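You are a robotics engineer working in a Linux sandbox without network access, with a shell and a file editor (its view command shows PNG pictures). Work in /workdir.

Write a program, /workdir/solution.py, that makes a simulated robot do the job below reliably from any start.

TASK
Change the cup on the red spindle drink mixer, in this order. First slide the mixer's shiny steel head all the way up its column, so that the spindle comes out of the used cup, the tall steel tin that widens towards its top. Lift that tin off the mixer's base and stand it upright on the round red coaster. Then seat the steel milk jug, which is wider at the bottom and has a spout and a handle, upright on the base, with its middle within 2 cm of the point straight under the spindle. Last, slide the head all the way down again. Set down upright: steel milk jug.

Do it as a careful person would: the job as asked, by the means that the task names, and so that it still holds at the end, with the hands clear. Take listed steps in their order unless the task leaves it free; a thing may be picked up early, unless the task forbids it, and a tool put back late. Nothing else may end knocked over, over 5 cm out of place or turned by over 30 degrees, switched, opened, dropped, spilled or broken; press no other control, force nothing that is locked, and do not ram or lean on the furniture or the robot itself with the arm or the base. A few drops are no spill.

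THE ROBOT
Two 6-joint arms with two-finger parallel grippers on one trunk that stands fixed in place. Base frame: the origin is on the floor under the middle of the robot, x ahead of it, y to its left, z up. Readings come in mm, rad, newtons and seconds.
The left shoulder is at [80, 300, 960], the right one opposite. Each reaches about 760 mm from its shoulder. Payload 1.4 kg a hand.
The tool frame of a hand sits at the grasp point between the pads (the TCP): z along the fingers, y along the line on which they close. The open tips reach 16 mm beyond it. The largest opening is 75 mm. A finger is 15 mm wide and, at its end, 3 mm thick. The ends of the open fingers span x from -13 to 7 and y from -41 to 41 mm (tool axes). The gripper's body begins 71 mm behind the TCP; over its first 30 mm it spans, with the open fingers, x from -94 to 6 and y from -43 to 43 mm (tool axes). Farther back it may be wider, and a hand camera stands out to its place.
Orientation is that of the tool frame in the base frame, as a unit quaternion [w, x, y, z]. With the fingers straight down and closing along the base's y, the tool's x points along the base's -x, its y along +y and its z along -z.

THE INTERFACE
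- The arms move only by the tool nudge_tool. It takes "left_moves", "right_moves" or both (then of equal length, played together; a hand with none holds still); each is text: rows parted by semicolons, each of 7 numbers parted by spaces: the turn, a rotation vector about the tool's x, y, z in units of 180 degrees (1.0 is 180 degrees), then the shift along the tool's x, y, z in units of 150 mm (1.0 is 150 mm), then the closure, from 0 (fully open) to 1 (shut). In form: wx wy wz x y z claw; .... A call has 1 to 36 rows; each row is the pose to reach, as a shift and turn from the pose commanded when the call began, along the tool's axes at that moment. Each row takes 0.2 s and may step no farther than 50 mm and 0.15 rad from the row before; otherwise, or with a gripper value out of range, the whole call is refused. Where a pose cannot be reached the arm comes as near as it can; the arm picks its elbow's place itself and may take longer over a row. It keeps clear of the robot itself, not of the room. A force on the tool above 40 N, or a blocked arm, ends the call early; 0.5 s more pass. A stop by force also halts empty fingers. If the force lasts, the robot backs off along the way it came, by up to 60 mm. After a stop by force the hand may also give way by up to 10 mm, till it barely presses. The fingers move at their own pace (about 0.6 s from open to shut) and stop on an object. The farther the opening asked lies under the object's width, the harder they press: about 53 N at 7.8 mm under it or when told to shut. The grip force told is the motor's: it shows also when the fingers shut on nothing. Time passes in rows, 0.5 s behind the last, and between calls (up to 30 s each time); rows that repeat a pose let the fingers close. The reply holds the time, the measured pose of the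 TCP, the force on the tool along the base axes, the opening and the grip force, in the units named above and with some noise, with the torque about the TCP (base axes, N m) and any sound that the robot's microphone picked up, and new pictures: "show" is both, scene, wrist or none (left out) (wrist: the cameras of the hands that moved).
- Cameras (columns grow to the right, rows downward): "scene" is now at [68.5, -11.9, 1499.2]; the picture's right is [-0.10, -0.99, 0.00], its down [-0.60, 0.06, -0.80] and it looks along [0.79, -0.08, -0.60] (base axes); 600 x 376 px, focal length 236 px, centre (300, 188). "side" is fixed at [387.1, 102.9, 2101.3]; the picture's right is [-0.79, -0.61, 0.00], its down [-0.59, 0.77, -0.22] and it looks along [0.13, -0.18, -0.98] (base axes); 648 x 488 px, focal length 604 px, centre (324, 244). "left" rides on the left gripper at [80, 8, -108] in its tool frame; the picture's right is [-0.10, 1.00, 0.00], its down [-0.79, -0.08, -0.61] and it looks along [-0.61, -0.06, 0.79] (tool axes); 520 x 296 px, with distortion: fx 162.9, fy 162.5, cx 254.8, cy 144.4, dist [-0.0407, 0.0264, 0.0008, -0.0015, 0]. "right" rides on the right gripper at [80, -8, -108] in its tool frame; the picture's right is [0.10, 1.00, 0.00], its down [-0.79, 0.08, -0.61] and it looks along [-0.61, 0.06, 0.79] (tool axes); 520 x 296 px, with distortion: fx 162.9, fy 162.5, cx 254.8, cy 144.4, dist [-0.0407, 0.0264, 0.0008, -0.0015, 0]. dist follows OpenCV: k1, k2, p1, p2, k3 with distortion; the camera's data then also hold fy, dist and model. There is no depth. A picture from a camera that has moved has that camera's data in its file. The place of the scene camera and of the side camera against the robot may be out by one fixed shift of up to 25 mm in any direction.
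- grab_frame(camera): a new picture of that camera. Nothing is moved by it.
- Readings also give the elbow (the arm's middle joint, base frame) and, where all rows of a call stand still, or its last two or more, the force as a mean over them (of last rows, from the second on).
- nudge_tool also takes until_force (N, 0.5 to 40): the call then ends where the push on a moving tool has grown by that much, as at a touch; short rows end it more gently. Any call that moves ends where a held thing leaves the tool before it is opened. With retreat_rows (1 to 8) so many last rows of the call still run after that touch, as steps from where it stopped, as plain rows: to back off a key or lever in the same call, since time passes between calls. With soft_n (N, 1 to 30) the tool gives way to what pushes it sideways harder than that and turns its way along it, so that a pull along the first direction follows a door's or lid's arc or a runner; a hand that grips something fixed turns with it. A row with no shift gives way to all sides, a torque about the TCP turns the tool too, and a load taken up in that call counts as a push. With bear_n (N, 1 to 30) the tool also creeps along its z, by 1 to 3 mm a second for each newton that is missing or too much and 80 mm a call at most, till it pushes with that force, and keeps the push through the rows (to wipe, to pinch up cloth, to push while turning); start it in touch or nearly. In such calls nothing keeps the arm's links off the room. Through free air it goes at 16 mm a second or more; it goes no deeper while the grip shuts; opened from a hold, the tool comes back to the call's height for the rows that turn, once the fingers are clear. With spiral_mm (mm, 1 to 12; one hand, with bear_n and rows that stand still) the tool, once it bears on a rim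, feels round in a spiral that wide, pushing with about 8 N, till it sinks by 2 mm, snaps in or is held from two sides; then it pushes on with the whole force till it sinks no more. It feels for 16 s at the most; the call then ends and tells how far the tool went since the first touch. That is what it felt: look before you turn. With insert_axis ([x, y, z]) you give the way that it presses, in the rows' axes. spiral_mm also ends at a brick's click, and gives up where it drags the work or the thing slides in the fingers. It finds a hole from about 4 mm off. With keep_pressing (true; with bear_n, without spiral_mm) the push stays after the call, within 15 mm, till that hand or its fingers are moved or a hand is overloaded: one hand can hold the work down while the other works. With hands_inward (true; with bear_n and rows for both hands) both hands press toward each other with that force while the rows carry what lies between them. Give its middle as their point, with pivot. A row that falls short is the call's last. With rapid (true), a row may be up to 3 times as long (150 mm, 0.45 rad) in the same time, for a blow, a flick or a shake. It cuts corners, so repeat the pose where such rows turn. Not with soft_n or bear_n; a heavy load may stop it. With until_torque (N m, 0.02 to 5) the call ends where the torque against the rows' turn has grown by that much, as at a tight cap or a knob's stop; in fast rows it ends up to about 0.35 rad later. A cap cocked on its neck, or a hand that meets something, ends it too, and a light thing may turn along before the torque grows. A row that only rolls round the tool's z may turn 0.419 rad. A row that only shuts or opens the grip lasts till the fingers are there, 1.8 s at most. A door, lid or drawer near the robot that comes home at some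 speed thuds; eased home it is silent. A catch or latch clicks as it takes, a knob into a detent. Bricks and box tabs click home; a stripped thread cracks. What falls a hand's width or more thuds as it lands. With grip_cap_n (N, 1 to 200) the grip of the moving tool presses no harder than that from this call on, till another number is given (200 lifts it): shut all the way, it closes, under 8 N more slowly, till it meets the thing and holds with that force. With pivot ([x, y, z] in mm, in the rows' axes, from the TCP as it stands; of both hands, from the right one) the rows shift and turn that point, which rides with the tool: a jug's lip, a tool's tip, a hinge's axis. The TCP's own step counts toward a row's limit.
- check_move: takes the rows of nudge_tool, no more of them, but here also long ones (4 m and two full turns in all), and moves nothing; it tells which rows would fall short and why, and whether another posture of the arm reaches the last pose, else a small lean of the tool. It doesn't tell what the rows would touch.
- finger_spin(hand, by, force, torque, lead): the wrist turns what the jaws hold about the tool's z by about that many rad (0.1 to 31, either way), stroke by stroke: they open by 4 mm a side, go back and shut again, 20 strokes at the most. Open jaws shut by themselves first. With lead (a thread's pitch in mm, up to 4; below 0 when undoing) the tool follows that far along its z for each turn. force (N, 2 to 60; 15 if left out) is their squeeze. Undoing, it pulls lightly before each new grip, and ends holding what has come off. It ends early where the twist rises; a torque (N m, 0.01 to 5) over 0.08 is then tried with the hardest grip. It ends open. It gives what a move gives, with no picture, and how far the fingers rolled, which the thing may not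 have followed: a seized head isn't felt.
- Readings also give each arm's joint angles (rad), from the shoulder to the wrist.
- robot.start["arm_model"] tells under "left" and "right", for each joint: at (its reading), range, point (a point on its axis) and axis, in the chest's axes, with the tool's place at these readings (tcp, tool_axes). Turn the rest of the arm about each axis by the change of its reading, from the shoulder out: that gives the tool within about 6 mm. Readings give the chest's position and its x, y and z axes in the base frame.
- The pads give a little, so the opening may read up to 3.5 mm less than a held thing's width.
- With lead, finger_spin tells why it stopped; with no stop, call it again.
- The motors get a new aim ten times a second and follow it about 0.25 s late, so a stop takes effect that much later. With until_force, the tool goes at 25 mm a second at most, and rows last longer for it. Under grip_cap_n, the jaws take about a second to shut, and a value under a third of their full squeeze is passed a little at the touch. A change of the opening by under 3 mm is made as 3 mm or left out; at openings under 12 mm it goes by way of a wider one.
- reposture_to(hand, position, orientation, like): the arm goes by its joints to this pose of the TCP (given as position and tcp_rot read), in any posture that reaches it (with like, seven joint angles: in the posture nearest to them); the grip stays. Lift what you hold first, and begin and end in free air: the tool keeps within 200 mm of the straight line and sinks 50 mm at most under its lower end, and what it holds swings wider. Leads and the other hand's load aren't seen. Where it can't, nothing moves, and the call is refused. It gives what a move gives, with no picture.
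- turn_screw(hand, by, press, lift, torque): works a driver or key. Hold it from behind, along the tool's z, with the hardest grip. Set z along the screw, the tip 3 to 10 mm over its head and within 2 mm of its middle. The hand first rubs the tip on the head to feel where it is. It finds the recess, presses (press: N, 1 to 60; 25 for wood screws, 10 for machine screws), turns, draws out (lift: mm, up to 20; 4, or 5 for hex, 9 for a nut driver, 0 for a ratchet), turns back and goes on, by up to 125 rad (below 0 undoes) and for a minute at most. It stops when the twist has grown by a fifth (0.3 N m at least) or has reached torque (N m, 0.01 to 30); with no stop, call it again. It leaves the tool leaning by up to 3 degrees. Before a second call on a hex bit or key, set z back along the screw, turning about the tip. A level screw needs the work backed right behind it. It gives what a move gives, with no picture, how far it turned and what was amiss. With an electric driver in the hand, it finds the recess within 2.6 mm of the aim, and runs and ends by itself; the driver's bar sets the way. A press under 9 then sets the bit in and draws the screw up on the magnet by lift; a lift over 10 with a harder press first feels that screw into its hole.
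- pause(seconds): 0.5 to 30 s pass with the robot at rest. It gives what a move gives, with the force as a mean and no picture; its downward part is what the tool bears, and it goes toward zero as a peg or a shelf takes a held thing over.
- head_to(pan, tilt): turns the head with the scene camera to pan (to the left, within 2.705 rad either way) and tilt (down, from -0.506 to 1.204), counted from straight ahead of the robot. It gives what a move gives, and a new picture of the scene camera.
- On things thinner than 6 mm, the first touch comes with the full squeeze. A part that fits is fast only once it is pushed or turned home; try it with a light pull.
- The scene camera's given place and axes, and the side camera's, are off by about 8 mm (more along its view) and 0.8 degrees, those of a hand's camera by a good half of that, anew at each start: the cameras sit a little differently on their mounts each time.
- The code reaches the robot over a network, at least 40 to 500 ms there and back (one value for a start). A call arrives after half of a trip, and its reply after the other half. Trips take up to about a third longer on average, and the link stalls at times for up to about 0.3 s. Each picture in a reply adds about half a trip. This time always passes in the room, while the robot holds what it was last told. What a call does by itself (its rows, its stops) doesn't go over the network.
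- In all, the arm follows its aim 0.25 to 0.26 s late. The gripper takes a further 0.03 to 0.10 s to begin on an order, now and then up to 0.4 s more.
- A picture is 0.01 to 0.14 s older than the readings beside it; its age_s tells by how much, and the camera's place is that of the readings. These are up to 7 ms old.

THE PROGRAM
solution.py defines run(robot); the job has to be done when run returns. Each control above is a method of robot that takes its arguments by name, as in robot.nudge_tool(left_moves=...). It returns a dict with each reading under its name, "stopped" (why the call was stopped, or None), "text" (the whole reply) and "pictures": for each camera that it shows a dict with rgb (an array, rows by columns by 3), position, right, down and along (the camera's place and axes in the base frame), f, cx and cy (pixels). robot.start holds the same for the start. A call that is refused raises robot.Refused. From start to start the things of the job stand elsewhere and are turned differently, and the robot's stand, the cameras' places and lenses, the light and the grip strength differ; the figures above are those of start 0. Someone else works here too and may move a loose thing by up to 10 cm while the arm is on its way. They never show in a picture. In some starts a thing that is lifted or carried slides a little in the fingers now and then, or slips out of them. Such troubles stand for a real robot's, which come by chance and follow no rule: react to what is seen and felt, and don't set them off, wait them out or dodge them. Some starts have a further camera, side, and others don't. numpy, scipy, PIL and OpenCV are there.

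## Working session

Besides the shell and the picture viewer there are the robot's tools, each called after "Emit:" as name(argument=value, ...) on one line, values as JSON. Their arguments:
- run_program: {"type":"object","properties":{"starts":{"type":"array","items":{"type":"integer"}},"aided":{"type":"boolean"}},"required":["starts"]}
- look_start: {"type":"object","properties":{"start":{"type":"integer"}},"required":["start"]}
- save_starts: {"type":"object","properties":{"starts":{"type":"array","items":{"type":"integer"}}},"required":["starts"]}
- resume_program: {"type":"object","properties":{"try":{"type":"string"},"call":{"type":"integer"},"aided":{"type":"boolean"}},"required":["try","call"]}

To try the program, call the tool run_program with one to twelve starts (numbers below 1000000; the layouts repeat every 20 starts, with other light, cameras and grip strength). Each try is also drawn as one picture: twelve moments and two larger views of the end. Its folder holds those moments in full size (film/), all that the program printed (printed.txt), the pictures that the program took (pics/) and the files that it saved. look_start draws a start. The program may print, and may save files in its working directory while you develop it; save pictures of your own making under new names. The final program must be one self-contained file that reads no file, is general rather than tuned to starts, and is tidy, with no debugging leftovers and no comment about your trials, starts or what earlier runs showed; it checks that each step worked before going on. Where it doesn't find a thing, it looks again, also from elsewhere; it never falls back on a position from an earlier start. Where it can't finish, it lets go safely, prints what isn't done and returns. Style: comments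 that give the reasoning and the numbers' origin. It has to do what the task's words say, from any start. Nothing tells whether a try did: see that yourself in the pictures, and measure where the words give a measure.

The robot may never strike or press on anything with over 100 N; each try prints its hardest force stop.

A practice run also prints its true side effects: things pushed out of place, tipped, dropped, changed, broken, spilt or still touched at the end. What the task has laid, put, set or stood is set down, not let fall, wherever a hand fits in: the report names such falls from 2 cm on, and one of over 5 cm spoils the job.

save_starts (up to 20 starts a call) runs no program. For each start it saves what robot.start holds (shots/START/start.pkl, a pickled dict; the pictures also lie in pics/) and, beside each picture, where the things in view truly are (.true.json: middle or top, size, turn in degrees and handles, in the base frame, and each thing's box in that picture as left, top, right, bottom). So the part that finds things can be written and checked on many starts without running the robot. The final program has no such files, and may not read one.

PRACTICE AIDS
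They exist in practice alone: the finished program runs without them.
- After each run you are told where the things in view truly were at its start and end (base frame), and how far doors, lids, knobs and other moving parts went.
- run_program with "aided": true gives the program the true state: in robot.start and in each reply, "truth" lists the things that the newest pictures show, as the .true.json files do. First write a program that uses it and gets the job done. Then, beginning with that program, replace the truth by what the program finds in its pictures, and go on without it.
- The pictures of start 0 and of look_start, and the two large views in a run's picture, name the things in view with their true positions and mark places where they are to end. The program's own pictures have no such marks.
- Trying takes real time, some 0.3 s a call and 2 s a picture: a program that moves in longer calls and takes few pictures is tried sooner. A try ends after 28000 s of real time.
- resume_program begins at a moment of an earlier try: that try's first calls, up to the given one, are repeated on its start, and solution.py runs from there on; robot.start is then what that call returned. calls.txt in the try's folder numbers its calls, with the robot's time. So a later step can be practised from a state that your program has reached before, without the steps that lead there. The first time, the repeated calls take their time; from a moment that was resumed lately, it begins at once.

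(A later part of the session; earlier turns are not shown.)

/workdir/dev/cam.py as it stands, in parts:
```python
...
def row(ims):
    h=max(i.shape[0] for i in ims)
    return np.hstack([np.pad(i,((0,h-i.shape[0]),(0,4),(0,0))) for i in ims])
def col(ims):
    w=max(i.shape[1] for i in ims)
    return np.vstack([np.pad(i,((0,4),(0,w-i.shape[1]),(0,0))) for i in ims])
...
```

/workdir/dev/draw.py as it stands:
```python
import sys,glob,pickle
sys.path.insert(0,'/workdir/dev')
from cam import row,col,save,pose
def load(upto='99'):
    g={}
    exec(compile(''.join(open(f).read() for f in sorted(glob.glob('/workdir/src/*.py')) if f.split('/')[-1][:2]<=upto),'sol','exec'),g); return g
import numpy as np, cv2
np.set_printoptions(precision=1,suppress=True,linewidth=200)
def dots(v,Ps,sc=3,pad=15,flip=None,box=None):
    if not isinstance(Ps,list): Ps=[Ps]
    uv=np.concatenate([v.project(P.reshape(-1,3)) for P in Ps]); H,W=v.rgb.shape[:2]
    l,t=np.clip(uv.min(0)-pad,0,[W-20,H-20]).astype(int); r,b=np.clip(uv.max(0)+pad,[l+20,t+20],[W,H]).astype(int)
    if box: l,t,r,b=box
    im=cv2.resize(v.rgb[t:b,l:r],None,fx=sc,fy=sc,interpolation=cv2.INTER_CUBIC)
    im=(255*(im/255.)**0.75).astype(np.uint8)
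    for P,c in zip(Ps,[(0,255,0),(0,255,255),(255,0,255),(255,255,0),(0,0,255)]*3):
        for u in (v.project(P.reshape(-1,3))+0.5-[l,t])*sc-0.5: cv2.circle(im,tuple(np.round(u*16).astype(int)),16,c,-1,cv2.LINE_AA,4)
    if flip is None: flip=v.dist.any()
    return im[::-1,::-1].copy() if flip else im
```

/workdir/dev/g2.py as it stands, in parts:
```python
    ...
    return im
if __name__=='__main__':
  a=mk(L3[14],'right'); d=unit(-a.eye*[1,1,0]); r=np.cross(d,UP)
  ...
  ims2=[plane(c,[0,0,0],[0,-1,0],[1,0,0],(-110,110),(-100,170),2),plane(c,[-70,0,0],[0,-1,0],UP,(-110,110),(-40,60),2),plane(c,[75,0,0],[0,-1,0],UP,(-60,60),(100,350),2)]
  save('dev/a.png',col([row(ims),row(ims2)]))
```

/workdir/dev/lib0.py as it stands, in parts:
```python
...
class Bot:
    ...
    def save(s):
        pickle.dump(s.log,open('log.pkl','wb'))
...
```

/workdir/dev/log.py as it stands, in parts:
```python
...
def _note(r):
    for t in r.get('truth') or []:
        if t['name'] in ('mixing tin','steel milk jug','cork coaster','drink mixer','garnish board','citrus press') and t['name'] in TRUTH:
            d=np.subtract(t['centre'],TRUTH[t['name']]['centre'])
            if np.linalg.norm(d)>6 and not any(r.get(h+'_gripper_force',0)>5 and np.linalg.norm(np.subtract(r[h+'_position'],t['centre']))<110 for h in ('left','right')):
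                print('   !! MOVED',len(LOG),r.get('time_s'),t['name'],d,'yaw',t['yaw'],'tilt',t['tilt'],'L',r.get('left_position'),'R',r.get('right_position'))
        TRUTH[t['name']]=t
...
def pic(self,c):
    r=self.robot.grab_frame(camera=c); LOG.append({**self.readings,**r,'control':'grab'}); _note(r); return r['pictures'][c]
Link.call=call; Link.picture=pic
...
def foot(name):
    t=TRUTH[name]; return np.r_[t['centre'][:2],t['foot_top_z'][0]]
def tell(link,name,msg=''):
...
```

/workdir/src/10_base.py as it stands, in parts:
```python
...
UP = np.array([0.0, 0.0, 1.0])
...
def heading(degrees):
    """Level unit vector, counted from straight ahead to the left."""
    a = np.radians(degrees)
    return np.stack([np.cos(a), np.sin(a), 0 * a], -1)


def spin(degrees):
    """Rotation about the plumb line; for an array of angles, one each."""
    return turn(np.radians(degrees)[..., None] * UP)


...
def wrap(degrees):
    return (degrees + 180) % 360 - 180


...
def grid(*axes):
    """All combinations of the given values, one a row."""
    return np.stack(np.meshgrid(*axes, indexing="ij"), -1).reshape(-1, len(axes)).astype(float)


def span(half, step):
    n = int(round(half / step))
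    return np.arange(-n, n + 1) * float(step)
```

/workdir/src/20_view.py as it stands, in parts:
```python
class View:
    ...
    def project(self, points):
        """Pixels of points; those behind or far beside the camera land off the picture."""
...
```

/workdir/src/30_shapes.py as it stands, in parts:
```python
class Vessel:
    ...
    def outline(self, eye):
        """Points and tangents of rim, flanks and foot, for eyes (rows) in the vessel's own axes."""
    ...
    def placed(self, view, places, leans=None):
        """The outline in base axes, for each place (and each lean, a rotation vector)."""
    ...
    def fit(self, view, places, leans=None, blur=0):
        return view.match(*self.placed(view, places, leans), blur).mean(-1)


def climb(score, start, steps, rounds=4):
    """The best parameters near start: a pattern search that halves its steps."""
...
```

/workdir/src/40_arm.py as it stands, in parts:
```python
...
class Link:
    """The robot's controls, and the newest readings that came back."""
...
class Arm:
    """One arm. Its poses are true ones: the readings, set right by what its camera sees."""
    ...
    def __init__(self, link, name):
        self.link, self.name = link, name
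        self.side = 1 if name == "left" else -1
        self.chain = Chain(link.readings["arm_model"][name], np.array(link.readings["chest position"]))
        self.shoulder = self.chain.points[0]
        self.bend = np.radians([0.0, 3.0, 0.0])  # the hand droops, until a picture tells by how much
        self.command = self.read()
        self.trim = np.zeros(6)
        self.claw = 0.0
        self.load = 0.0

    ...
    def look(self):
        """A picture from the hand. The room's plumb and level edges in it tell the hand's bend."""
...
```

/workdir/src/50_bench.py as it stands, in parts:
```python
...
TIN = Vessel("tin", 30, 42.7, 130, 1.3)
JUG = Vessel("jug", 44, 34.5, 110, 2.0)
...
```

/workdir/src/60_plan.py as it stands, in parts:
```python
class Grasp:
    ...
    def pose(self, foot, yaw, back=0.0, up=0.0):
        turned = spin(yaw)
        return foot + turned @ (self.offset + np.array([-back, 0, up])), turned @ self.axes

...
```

```bash
cd /workdir; cat runs/011_start7/printed.txt | cut -c1-200 | head -90; ls -l --time-style=full-iso runs/011_start7/pics | awk '{print $7,$9}' | grep png | sort | cut -c1-8,19- | tr '\n' ' '; ls -ld --time-style=full-iso runs/011_start*/* runs/010*/*
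```

```text
survey TRUE [670.0, -190.0, 985.0] foot 920.0 tilt 0 yaw 0.0 TRUE [615.0, 88.0, 955.0] foot 900.0 tilt 0 yaw 0.0 [596. 265. 905.]
seat [ 650.5 -189.5  928. ] 0.47307390100229973
 24.1 15 bar [ 576.9 -190.5 1228.8] trim [ 3.3 -1.  -6.8] op 44.9 0.0 bend [0.5 5.2 0.2] 
 25.8 16 bar shut [ 577.9 -190.2 1221.8] trim [ 3.3 -1.  -6.8] op 9.8 58.8 bend [0.5 5.2 0.2] 
   slid F 18 43.9 44.0 [705.0, -190.0, 1116.0] 0
   slid F 18 88.4 88.4 [705.0, -190.0, 1116.0] 0
   slid F 18 120.2 120.0 [705.0, -190.0, 1116.0] 0
   slid F 18 120.1 120.0 [705.0, -190.0, 1116.0] 0
survey TRUE [670.0, -190.0, 985.0] foot 920.0 tilt 0 yaw 0.0 TRUE [615.0, 88.0, 955.0] foot 900.0 tilt 0 yaw 0.0 [596. 265. 905.]
PLAN tin right -1 25 10.0 [540. -30. 900.] 30.0
far [ 655.  -182.5  925.5] 0.46 [-15.    7.5   5.5]
near [ 651.5 -186.5  926. ] 0.44 [-18.5   3.5   6. ]
 81.2 37 on [ 663.8 -224.7 1048.6] trim [ 3.6 -1.2 -2.2] op 27.7 0.1 bend [0.2 4.8 0.1] TRUE [670.0, -190.0, 985.0] foot 920.0 tilt 0 yaw 0.0
 82.8 38 shut [ 663.9 -224.7 1049.3] trim [ 3.6 -1.2 -2.2] op 9.0 58.6 bend [0.2 4.8 0.1] TRUE [672.0, -190.0, 985.0] foot 920.0 tilt 1 yaw -2.0
 85.6 40 lift [ 666.4 -224.2 1062.1] trim [2.4 0.1 0.6] op 7.8 58.9 bend [0.2 4.8 0.1] TRUE [680.0, -188.0, 996.0] foot 928.0 tilt 3 yaw -6.0
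hold rim [ 7.  4. -1.] lean [ 0. -3.] 0.32 foot [ 666.7 -183.2  937.4] [-13.3   4.8   9.4]
 87.8 42 carry [ 658.3 -226.5 1066.2] trim [2.4 0.1 0.6] op 7.8 59.4 bend [0.1 4.9 0.1] TRUE [669.0, -189.0, 1001.0] foot 935.0 tilt 1 yaw -6.0
 91.7 43 carry [ 499.4 -174.  1042.5] trim [2.4 0.1 0.6] op 7.8 58.9 bend [0.1 4.9 0.1] TRUE [510.0, -138.0, 979.0] foot 913.0 tilt 0 yaw -6.0
 93.6 44 carry [ 499.3  -99.1 1046.7] trim [2.4 0.1 0.6] op 7.8 58.9 bend [0.1 4.9 0.1] TRUE [511.0, -62.0, 983.0] foot 917.0 tilt 1 yaw -6.0
hold rim [-1.   0.5  0. ] lean [ 1.  -0.5] 0.29 foot [519.5 -24.2 920.2] [-21.5   5.8   4.2]
 98.2 47 above [ 542.2  -64.5 1044.7] trim [2.4 0.1 0.6] op 7.8 58.9 bend [0.5 5.8 0.2] TRUE [545.0, -32.0, 983.0] foot 917.0 tilt 1 yaw 13.0
    down 1.9 TRUE [545.0, -32.0, 981.0] foot 915.0 tilt 1 yaw 13.0
    down 4.9 TRUE [545.0, -32.0, 976.0] foot 910.0 tilt 1 yaw 13.0
    down 5.6 TRUE [545.0, -32.0, 971.0] foot 905.0 tilt 1 yaw 13.0
    down 4.6 TRUE [546.0, -32.0, 966.0] foot 900.0 tilt 1 yaw 13.0
    down -0.3 TRUE [549.0, -30.0, 966.0] foot 899.0 tilt 2 yaw 13.0
    down -0.3 TRUE [552.0, -28.0, 967.0] foot 899.0 tilt 3 yaw 13.0
108.7 55 open [ 547.8  -61.1 1028.9] trim [0. 0. 0.] op 27.7 0.0 bend [0.5 5.8 0.2] TRUE [556.0, -27.0, 965.0] foot 900.0 tilt 0 yaw 12.0
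111.2 56 away [ 502.6  -86.9 1068. ] trim [0. 0. 0.] op 27.7 0.0 bend [0.5 5.8 0.2] TRUE [556.0, -27.0, 965.0] foot 900.0 tilt 0 yaw 12.0
PUT [16.  3.  0.]
survey TRUE [556.0, -27.0, 965.0] foot 900.0 tilt 0 yaw 12.0 TRUE [615.0, 88.0, 955.0] foot 900.0 tilt 0 yaw 0.0 [596. 265. 905.]
PLAN tin left 1 35 -30.0 None 0.0
far [557.  -29.  902.5] 0.61 [ 1.  -2.   2.5]
near [555.  -27.  901.5] 0.40 [-1.   0.   1.5]
132.6 71 on [ 581.2    3.2 1022.4] trim [ 4.1 -1.  -2.8] op 28.1 0.3 bend [-2.   2.2  1.2] TRUE [556.0, -27.0, 965.0] foot 900.0 tilt 0 yaw 12.0
134.2 72 shut [ 581.5    2.8 1022.2] trim [ 4.1 -1.  -2.8] op 7.8 58.8 bend [-2.   2.2  1.2] TRUE [564.0, -29.0, 966.0] foot 899.0 tilt 3 yaw 25.0
140.3 77 lift [ 581.     3.  1033.8] trim [-0.4 -1.4 11.6] op 7.4 59.0 bend [-2.   2.2  1.2] TRUE [563.0, -29.0, 976.0] foot 909.0 tilt 3 yaw 25.0
hold rim [ 8.5 -1.5 -0.5] lean [-0.5  2. ] 0.30 foot [558.5 -29.7 913.7] [-4.5 -0.7  4.7]
142.6 79 carry [ 573.8    5.2 1040.5] trim [-0.4 -1.4 11.6] op 7.4 59.4 bend [-2.2  2.6  1.2] TRUE [559.0, -26.0, 983.0] foot 917.0 tilt 1 yaw 25.0
147.3 81 carry [ 506.5   67.3 1036.6] trim [-1.8  1.6  5.4] op 7.4 59.2 bend [-2.2  2.6  1.2] TRUE [514.0, 24.0, 984.0] foot 918.0 tilt 2 yaw 54.0
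149.8 82 carry [ 507.2  143.4 1102.8] trim [-1.8  1.6  5.4] op 7.4 58.5 bend [-2.2  2.6  1.2] TRUE [514.0, 101.0, 1051.0] foot 984.0 tilt 2 yaw 54.0
152.3 83 carry [ 507.1  218.6 1037.1] trim [-1.8  1.6  5.4] op 7.4 59.1 bend [-2.2  2.6  1.2] TRUE [513.0, 178.0, 984.0] foot 917.0 tilt 1 yaw 55.0
155.2 84 carry [ 580.3  293.1 1047.7] trim [-1.8  1.6  5.4] op 7.4 59.1 bend [-2.2  2.6  1.2] TRUE [586.0, 255.0, 993.0] foot 927.0 tilt 1 yaw 55.0
hold rim [ 18.5 -13.    1. ] lean [1.5 3. ] 0.32 foot [611.2 261.5 923.2] [10.2 -9.5  3.2]
161.2 89 above [ 576.4  313.8 1034.7] trim [-0.6 -0.3  5.8] op 7.4 58.2 bend [-2.4  2.4  1.2] TRUE [581.0, 275.0, 979.0] foot 911.0 tilt 3 yaw 54.0
    down 3.3 TRUE [581.0, 275.0, 975.0] foot 908.0 tilt 3 yaw 54.0
    down 3.8 TRUE [582.0, 275.0, 972.0] foot 904.0 tilt 3 yaw 54.0
    down -0.2 TRUE [586.0, 275.0, 972.0] foot 904.0 tilt 4 yaw 54.0
    down 0.0 TRUE [588.0, 275.0, 972.0] foot 903.0 tilt 5 yaw 54.0
169.1 95 open [ 581.1  313.5 1027.6] trim [0. 0. 0.] op 27.7 0.0 bend [-2.4  2.4  1.2] TRUE [592.0, 278.0, 970.0] foot 905.0 tilt 0 yaw 65.0
171.8 96 away [ 529.2  312.5 1066.9] trim [0. 0. 0.] op 27.7 0.0 bend [-2.4  2.4  1.2] TRUE [592.0, 278.0, 970.0] foot 905.0 tilt 0 yaw 65.0
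PUT [-4. 13.  0.]
survey TRUE [592.0, 278.0, 970.0] foot 905.0 tilt 0 yaw 65.0 TRUE [615.0, 88.0, 955.0] foot 900.0 tilt 0 yaw 0.0 [596. 265. 905.]
survey TRUE [592.0, 278.0, 970.0] foot 905.0 tilt 0 yaw 65.0 TRUE [615.0, 88.0, 955.0] foot 900.0 tilt 0 yaw 0.0 [596. 265. 905.]
PLAN jug right -1 17 30.0 None -10.0
far [596.  109.5 894. ] 0.38 [-19.   21.5  -6. ]
near [591.5 114.5 912. ] 0.33 [-23.5  26.5  12. ]
   !! MOVED 111 194.6 steel milk jug [6. 4. 2.] yaw 0.0 tilt 7 L [304.8, 388.7, 1113.4] R [618.5, 98.5, 1043.9]
198.9 115 on [ 612.3   91.6 1024.3] trim [ -7.   -4.4 -28.5] op 28.1 0.1 bend [0.1 4.8 0.1] TRUE [621.0, 91.0, 957.0] foot 894.0 tilt 6 yaw 0.0
200.8 116 shut [ 606.1   87.2 1012.4] trim [ -7.   -4.4 -28.5] op 0.0 43.7 bend [0.1 4.8 0.1] TRUE [624.0, 144.0, 955.0] foot 900.0 tilt 0 yaw -121.0
204.1 118 lift [ 609.1   89.6 1034.6] trim [ -2.3  -3.1 -20.5] op 0.0 43.2 bend [0.1 4.8 0.1] TRUE [624.0, 144.0, 955.0] foot 900.0 tilt 0 yaw -121.0
hold rim [ 6.5 -6.5  9.5] lean [-0.5  0. ] 0.19 foot [596.5 104.9 936.5] [-27.5 -39.1  36.5]
206.3 120 carry [ 606.8   94.2 1026.4] trim [ -2.3  -3.1 -20.5] op 0.0 43.0 bend [ 0.   4.8 -0.1] TRUE [624.0, 144.0, 955.0] foot 900.0 tilt 0 yaw -121.0
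TROUBLE lost TRUE [624.0, 144.0, 955.0] foot 900.0 tilt 0 yaw -121.0
survey TRUE [592.0, 278.0, 970.0] foot 905.0 tilt 0 yaw 65.0 TRUE [624.0, 144.0, 955.0] foot 900.0 tilt 0 yaw -121.0 [596. 265. 905.]
Traceback (most recent call last):
  File "solution.py", line 842, in run
    j.transfer(v,goal)
    ~~~~~~~~~~^^^^^^^^
  File "solution.py", line 780, in transfer
    grasp,yaw,place,yaw2=plan_transfer(self.arms,b,v,goal); arm=grasp.arm
                         ~~~~~~~~~~~~~^^^^^^^^^^^^^^^^^^^^
  File "solution.py", line 672, in plan_transfer
    raise Trouble(f"no arm has a clear way for the {vessel.name}")
<run_path>.Trouble: no arm has a clear way for the jug
00:00:00 000_left.png 00:00:00 000_right.png 00:00:00 000_scene.png 00:00:00 000_side.png 00:00:00 006_scene.png 00:00:00 008_right.png 00:00:00 011_right.png 00:00:00 014_right.png 00:00:00 033_right.png 00:00:00 035_right.png 00:00:00 038_scene.png 00:00:00 040_right.png 00:00:00 044_right.png 00:00:00 052_right.png 00:00:00 059_right.png 00:00:00 074_right.png 00:00:00 076_scene.png 00:00:00 078_left.png 00:00:00 080_left.png 00:00:00 084_left.png 00:00:00 097_left.png 00:00:00 107_left.png 00:00:00 120_left.png 00:00:00 123_scene.png 00:00:00 124_scene.png 00:00:00 126_right.png 00:00:00 128_right.png 00:00:00 132_right.png 00:00:00 144_right.png 00:00:00 150_right.png 00:00:00 152_scene.png -rw-r--r-- 1 agent agent     2166 1970-01-01 00:00:00.000000000 +0000 runs/010_start7/calls.txt
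drwxr-xr-x 2 agent agent     4096 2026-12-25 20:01:27.603253032 +0000 runs/010_start7/film
-rw-r--r-- 1 agent agent  1750073 1970-01-01 00:00:00.000000000 +0000 runs/010_start7/film.png
-rw-r--r-- 1 agent agent 23132209 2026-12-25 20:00:33.195253032 +0000 runs/010_start7/log.pkl
drwxr-xr-x 2 agent agent     4096 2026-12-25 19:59:44.203845443 +0000 runs/010_start7/pics
-rw-r--r-- 1 agent agent     6355 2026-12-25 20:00:33.199253032 +0000 runs/010_start7/printed.txt
-rw-r--r-- 1 agent agent    24116 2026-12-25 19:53:40.135019745 +0000 runs/010_start7/solution.py
-rw-r--r-- 1 agent agent     2719 1970-01-01 00:00:00.000000000 +0000 runs/011_start7/calls.txt
drwxr-xr-x 2 agent agent     4096 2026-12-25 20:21:19.411253032 +0000 runs/011_start7/film
-rw-r--r-- 1 agent agent  1629226 1970-01-01 00:00:00.000000000 +0000 runs/011_start7/film.png
-rw-r--r-- 1 agent agent 14259834 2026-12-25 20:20:47.599253032 +0000 runs/011_start7/log.pkl
drwxr-xr-x 2 agent agent     4096 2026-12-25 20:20:46.986299898 +0000 runs/011_start7/pics
-rw-r--r-- 1 agent agent     7149 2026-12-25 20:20:47.603253032 +0000 runs/011_start7/printed.txt
-rw-r--r-- 1 agent agent    39915 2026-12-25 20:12:27.615046531 +0000 runs/011_start7/solution.py
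-rw-r--r-- 1 agent agent      799 1970-01-01 00:00:00.000000000 +0000 runs/011_start9/calls.txt
drwxr-xr-x 2 agent agent     4096 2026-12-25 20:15:52.347253032 +0000 runs/011_start9/film
-rw-r--r-- 1 agent agent  1711371 1970-01-01 00:00:00.000000000 +0000 runs/011_start9/film.png
-rw-r--r-- 1 agent agent  5186942 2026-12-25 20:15:19.888648400 +0000 runs/011_start9/log.pkl
drwxr-xr-x 2 agent agent     4096 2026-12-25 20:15:19.079983683 +0000 runs/011_start9/pics
-rw-r--r-- 1 agent agent     1886 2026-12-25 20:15:19.891253032 +0000 runs/011_start9/printed.txt
-rw-r--r-- 1 agent agent    39915 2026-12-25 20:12:28.175920173 +0000 runs/011_start9/solution.py
```

```bash
cd /workdir; cat > dev/t3.py <<'E'
from draw import *
g=load('60'); globals().update({k:v for k,v in g.items() if not k.startswith('__')})
def replay(run):
    """yields (index, record, arm, view) for each wrist picture with the bend corrected"""
    L=pickle.load(open(run+'/log.pkl','rb'))
    first=[r for r in L if 'arm_model' in r][0]
    class R: start=first
    link=Link(R); arms={h:Arm(link,h) for h in ('left','right')}
    T={}
    for i,r in enumerate(L):
        for t in r.get('truth') or []: T[t['name']]=t
        if r['control']=='grab':
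            h=list(r['pictures'])[0]
            if h in arms:
                link.readings=r; link.picture=lambda c:r['pictures'][c]
                yield i+1,dict(T),arms[h],arms[h].look()
def ft(T,n): return np.r_[T[n]['centre'][:2],T[n]['foot_top_z'][0]]
if __name__=='__main__':
    ims=[]
    for i,T,arm,v in replay('runs/011_start7'):
        if i>100:
            P=ft(T,'steel milk jug')+[-17,3,3]
            ims.append(dots(v,[JUG.placed(v,P[None])[0]],3,box=(100,0,420,200))); print(i,arm.pose()[0])
    save('dev/a.png',col([row(ims[:2]),row(ims[2:4])]))
E
python3 dev/t3.py
```

```text
103 [ 532.2 -165.1 1110.9]
105 [ 493.    12.4 1112.5]
108 [ 571.6   61.3 1035.4]
119 [ 609.6   88.8 1034.7]
124 [ 492.3   20.4 1116. ]
```

View /workdir/dev/a.png

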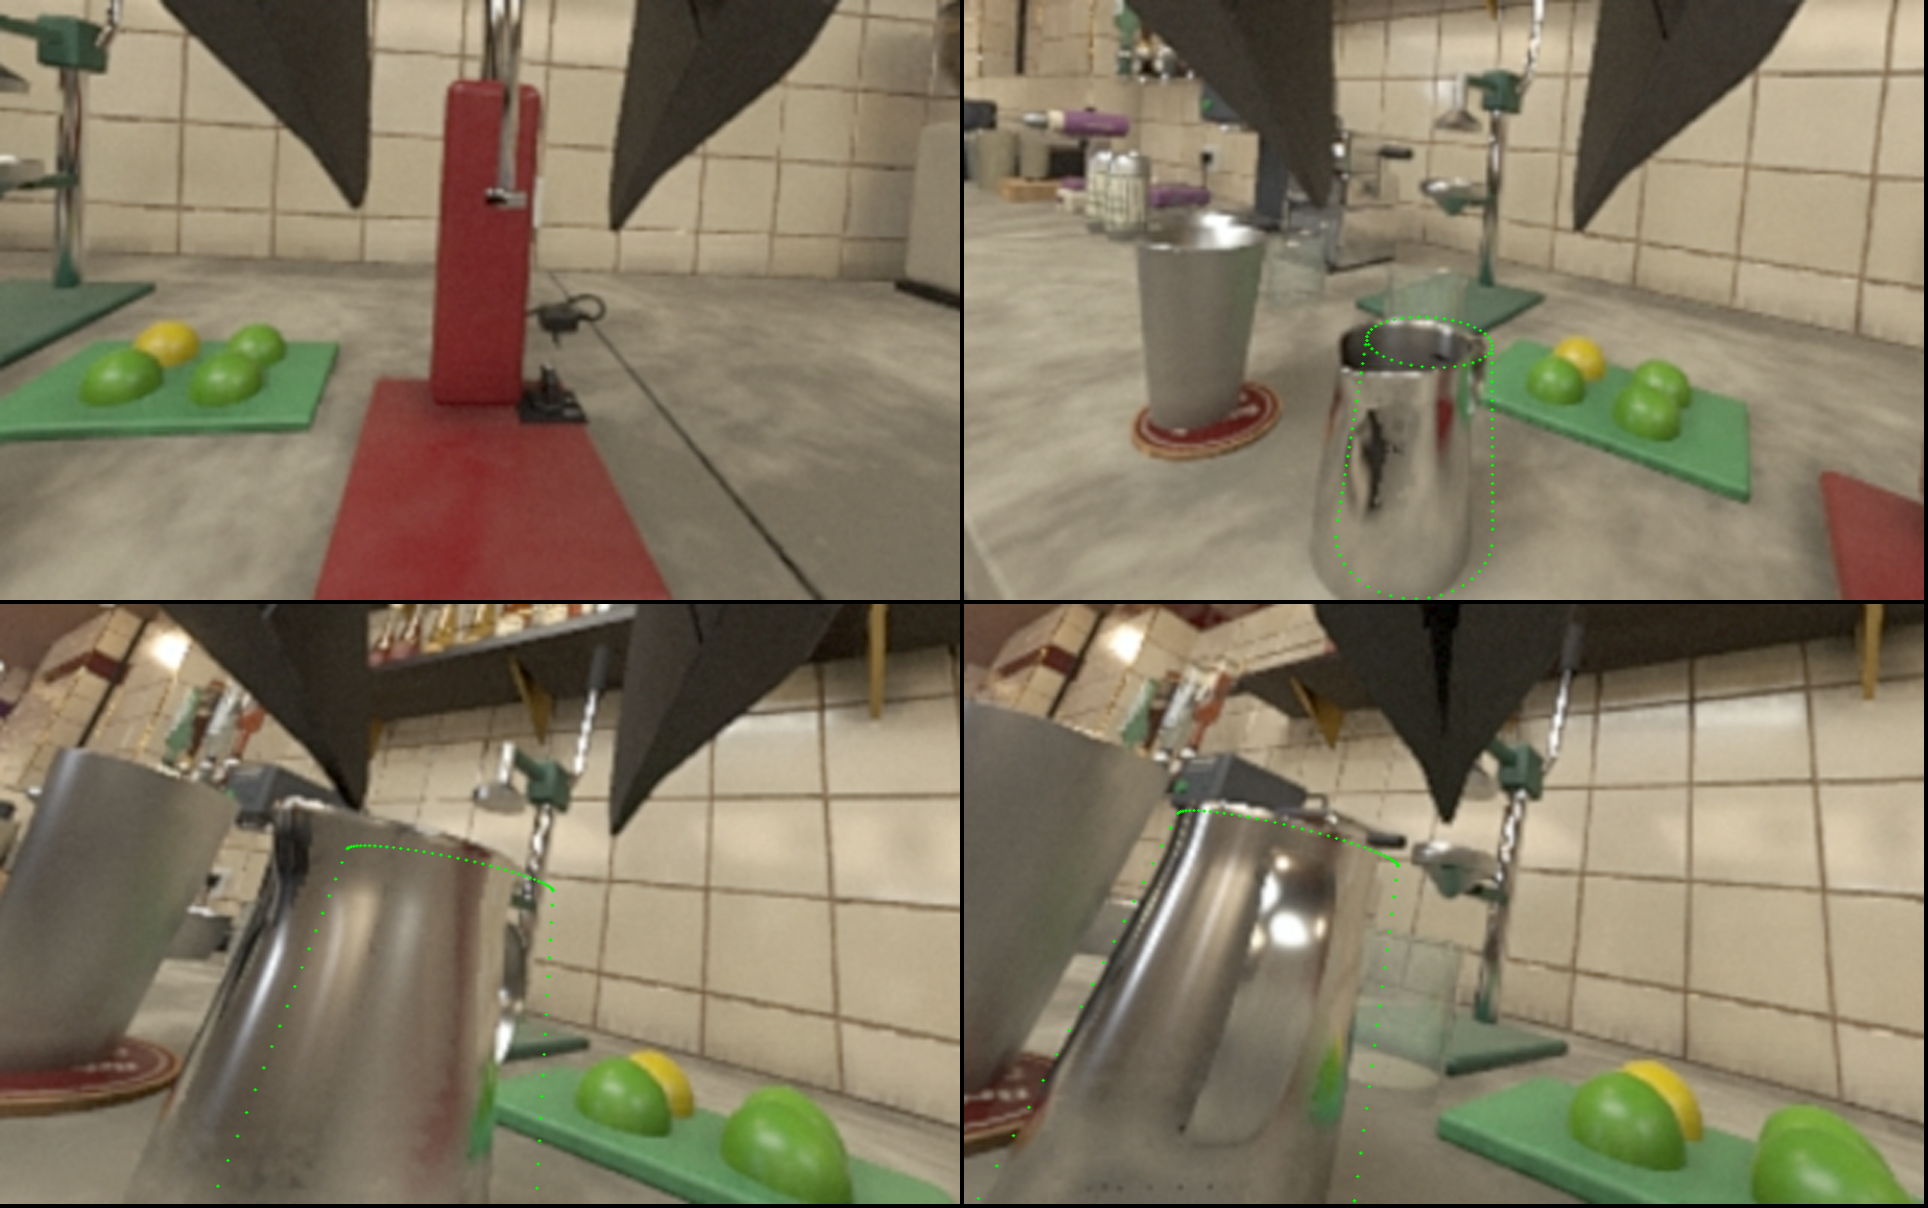

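```bash
cd /workdir; cat > dev/t4.py <<'E'
from t3 import *
def find(view,v,guess,r=48,h=30):
    P=guess+grid(span(r,4),span(r,4),span(h,5))
    s=v.fit(view,P,blur=1.5)
    return max((climb(lambda p:v.fit(view,p),P[k],(2,2,2),3) for k in np.argsort(-s)[:6]),key=lambda x:x[1])
ims=[]
for i,T,arm,v in replay('runs/011_start7'):
    out=[];D=[]
    for n,V in (('mixing tin',TIN),('steel milk jug',JUG)):
        P=ft(T,n); uv=v.project(P+60*UP)
        if 20<uv[0]<500 and 0<uv[1]<200:
            f,s=find(v,V,P+[-10,0,0],40,20); out+=[V.name,f-P,round(s,2),round(np.linalg.norm(P-v.eye))]
            if V is JUG and i in (60,63,66,105,108,124): ims.append(dots(v,[JUG.placed(v,f[None])[0]],4,pad=25))
    print(i,arm.name,arm.pose()[0],np.degrees(arm.bend),*out)
save('dev/a.png',col([row(ims[:3]),row(ims[3:])]) if len(ims)>3 else row(ims))
E
python3 dev/t4.py
```

```text
7 right [ 520.1 -192.4 1106.8] [ 0.8  4.6 -0.2] tin [-16.    7.5   4. ] 0.5 347 jug [-30.5  11.    3. ] 0.3 427
9 right [ 477.  -183.6 1216.4] [ 0.8  5.3 -0.2] tin [-19.5   0.5   8. ] 0.47 420
12 right [ 536.8 -187.1 1225.4] [0.5 5.2 0.2] tin [-18.   1.   9.] 0.41 383
25 right [ 469.7 -191.8 1343.2] [0.7 5.4 0. ]
27 right [ 511.  -191.  1111.8] [ 0.8  5.  -0.3] tin [-18.5   5.5   2.5] 0.52 354 jug [-31.  10.   1.] 0.27 431
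31 right [ 531.7 -218.  1111.9] [ 0.4  4.4 -0.1] tin [-15.    7.5   5.5] 0.46 339 jug [-29.5  12.5   2.5] 0.39 454
34 right [ 618.  -227.4 1084.2] [0.2 4.8 0.1] tin [-18.5   3.5   6. ] 0.44 235
41 right [ 666.2 -224.4 1061.8] [0.1 4.9 0.1] tin [-14.    5.5   9.5] 0.28 188
46 right [ 538.7  -63.8 1044.1] [0.5 5.8 0.2] tin [-22.    4.5   4.5] 0.27 188 jug [-23.   41.  -13.5] 0.12 316
58 right [ 423.9  -99.8 1109.2] [ 0.3  4.6 -0.1] tin [-17.5   5.    5.5] 0.58 357 jug [-29.5  11.5   2. ] 0.32 455
62 left [ 457.9  260.  1113. ] [-2.9  0.9  1.6] tin [ 3.  -2.5  4.5] 0.42 431 jug [-5.  -9.  -2.5] 0.51 404
64 left [ 434.6   48.3 1110.9] [-2.1  1.4  1.7] tin [ 1.  -2.   2.5] 0.61 353 jug [-9.  -2.5 -3. ] 0.43 367
67 left [ 537.3   25.8 1055. ] [-2.   2.2  1.2] tin [-1.   0.   1.5] 0.4 237 jug [-13.5  -1.    0. ] 0.33 243
78 left [ 579.9    3.  1033. ] [-2.2  2.6  1.2] tin [ 11.  -26.5   9.5] 0.23 186 jug [ 4.   3.  10.5] 0.25 197
87 left [ 598.6  307.1 1042.2] [-2.4  2.4  1.2] tin [ 17.  -13.5   5. ] 0.27 184 jug [25.5 24.5  0.5] 0.15 305
98 left [ 459.   263.7 1106.7] [-2.8  1.5  1.7] tin [ 0.5 -2.   0.5] 0.5 339 jug [-7.5 -8.5 -6. ] 0.5 405
103 right [ 532.2 -165.1 1110.9] [ 0.6  4.1 -0.3] jug [  8.  45. -12.] 0.16 387
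105 right [ 493.    12.4 1112.5] [ 0.2  4.7 -0.2] tin [-15.    6.5   5.5] 0.43 453 jug [-19.   21.5  -6. ] 0.38 354
108 right [ 571.6   61.3 1035.4] [0.1 4.8 0.1] tin [-21.   -1.5   4.5] 0.39 328 jug [-0.5 42.  17.5] 0.35 200
119 right [ 609.6   88.8 1034.7] [ 0.   4.8 -0.1] tin [-16.    3.5   8. ] 0.35 289 jug [17.  43.5 13.5] 0.32 197
124 right [ 492.3   20.4 1116. ] [0.3 4.7 0.2] tin [-15.    5.5   6. ] 0.44 449 jug [-5. 22.  6.] 0.49 384
```

View /workdir/dev/a.png

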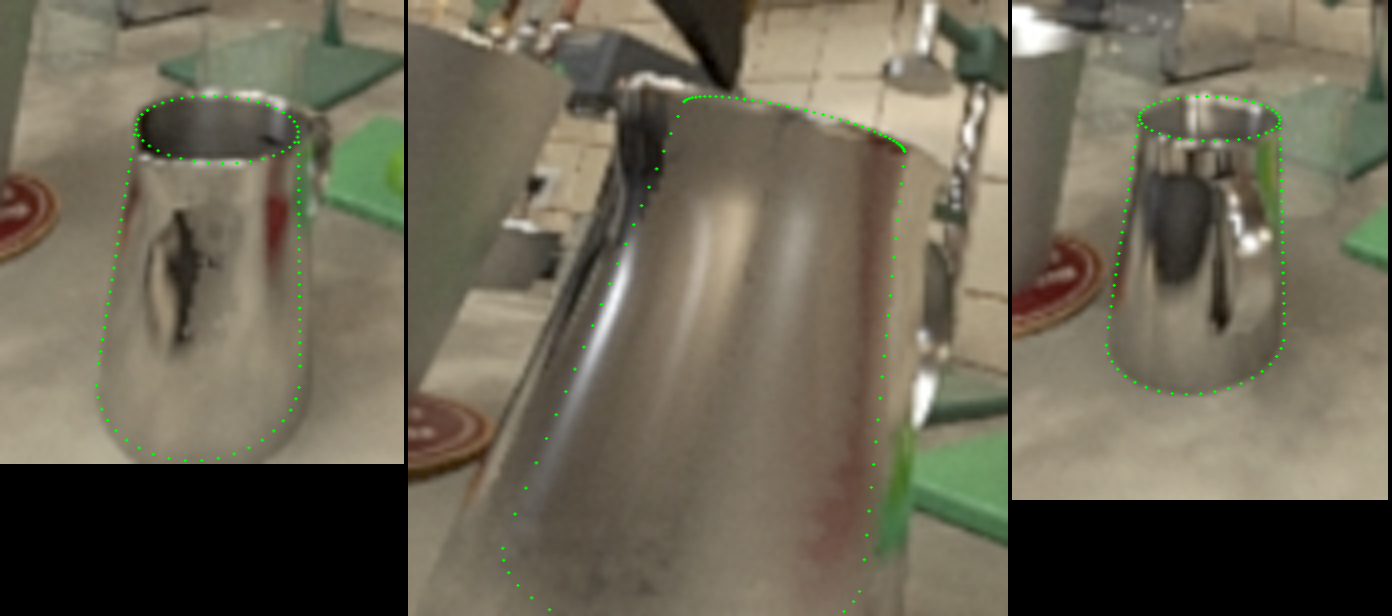

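```bash
cd /workdir; cat > dev/t5.py <<'E'
from t3 import *
ims=[]
for i,T,arm,v in replay('runs/011_start7'):
    if i in (41,46,67,78,87,98):
        P=ft(T,'mixing tin')+([-17,4,6] if arm.name=='right' else [0,-2,2])
        ims.append(dots(v,[TIN.placed(v,P[None])[0][:,::3]],2,box=(60,0,450,200)))
save('dev/a.png',col([row(ims[:2]),row(ims[2:4]),row(ims[4:])]))
E
python3 dev/t5.py
```

```text
(no output)
```

View /workdir/dev/a.png

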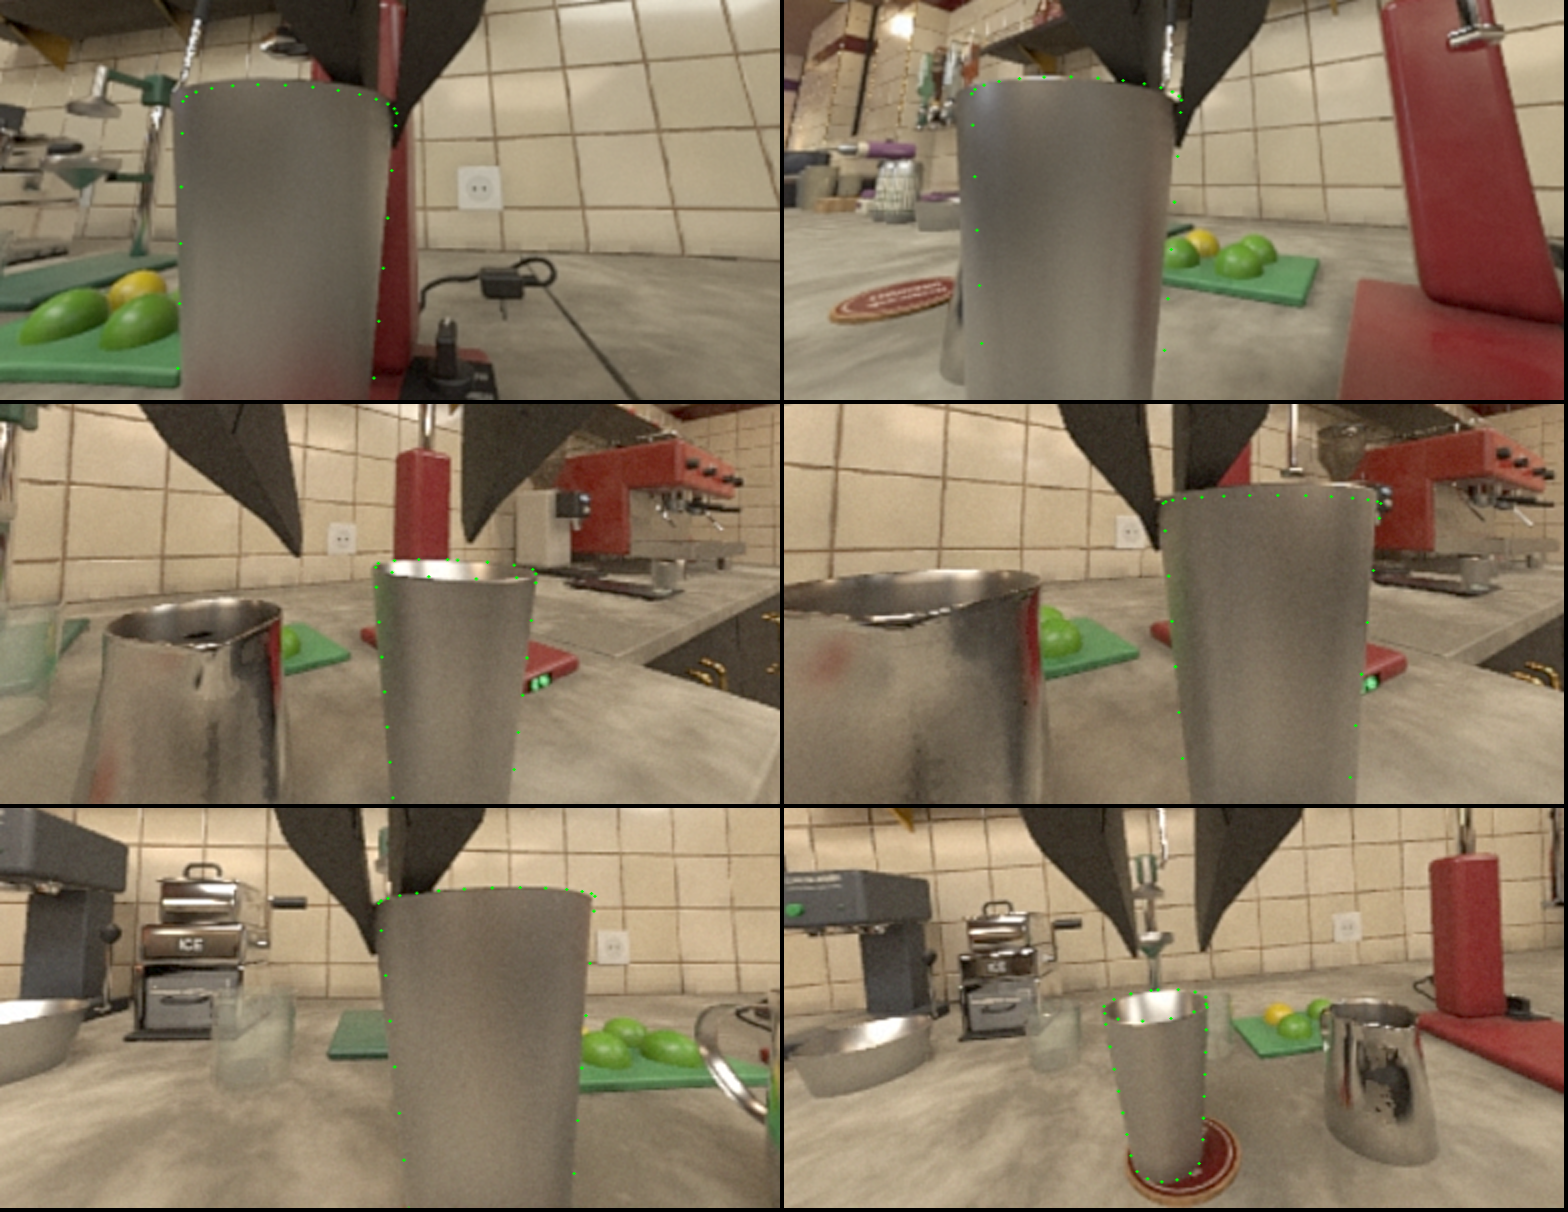

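```bash
cd /workdir; cat > dev/t6.py <<'E'
from t3 import *
def jugpts(P,yaw,eye):
    a=np.arange(0,360,6.); d=np.abs(wrap(a-180))
    r=34.5+15*np.exp(-(d/22)**2)
    rim=r[:,None]*heading(a)+110*UP
    H=np.array([(36,100),(48,104),(60,101),(69,92),(73,80),(71,66),(63,52),(52,40),(42,32)],float)
    H=np.c_[H[:,0],0*H[:,0],H[:,1]]
    b=JUG.outline((eye-P)[None])[0][0][40:]
    return [P+rim@spin(yaw).T,P+H@spin(yaw).T,P+b[::2]]
ims=[]
for run in ('runs/011_start7','runs/010_start7'):
  for i,T,arm,v in replay(run):
    if (run[6:8],i) in (('11',62),('11',67),('11',98),('11',105),('11',108),('11',124),('11',87),('11',31)):
        yaw=T['steel milk jug']['yaw']
        P=ft(T,'steel milk jug')-13*heading(yaw)+([-16,6,5] if arm.name=='right' else [2,-3,2])
        D=jugpts(P,yaw,v.eye); d=np.linalg.norm(P+60*UP-v.eye)
        im=dots(v,D,int(d/55),pad=12); ims.append(im[:640,:640])
save('dev/a.png',col([row(ims[:4]),row(ims[4:])]))
E
python3 dev/t6.py
```

```text
(no output)
```

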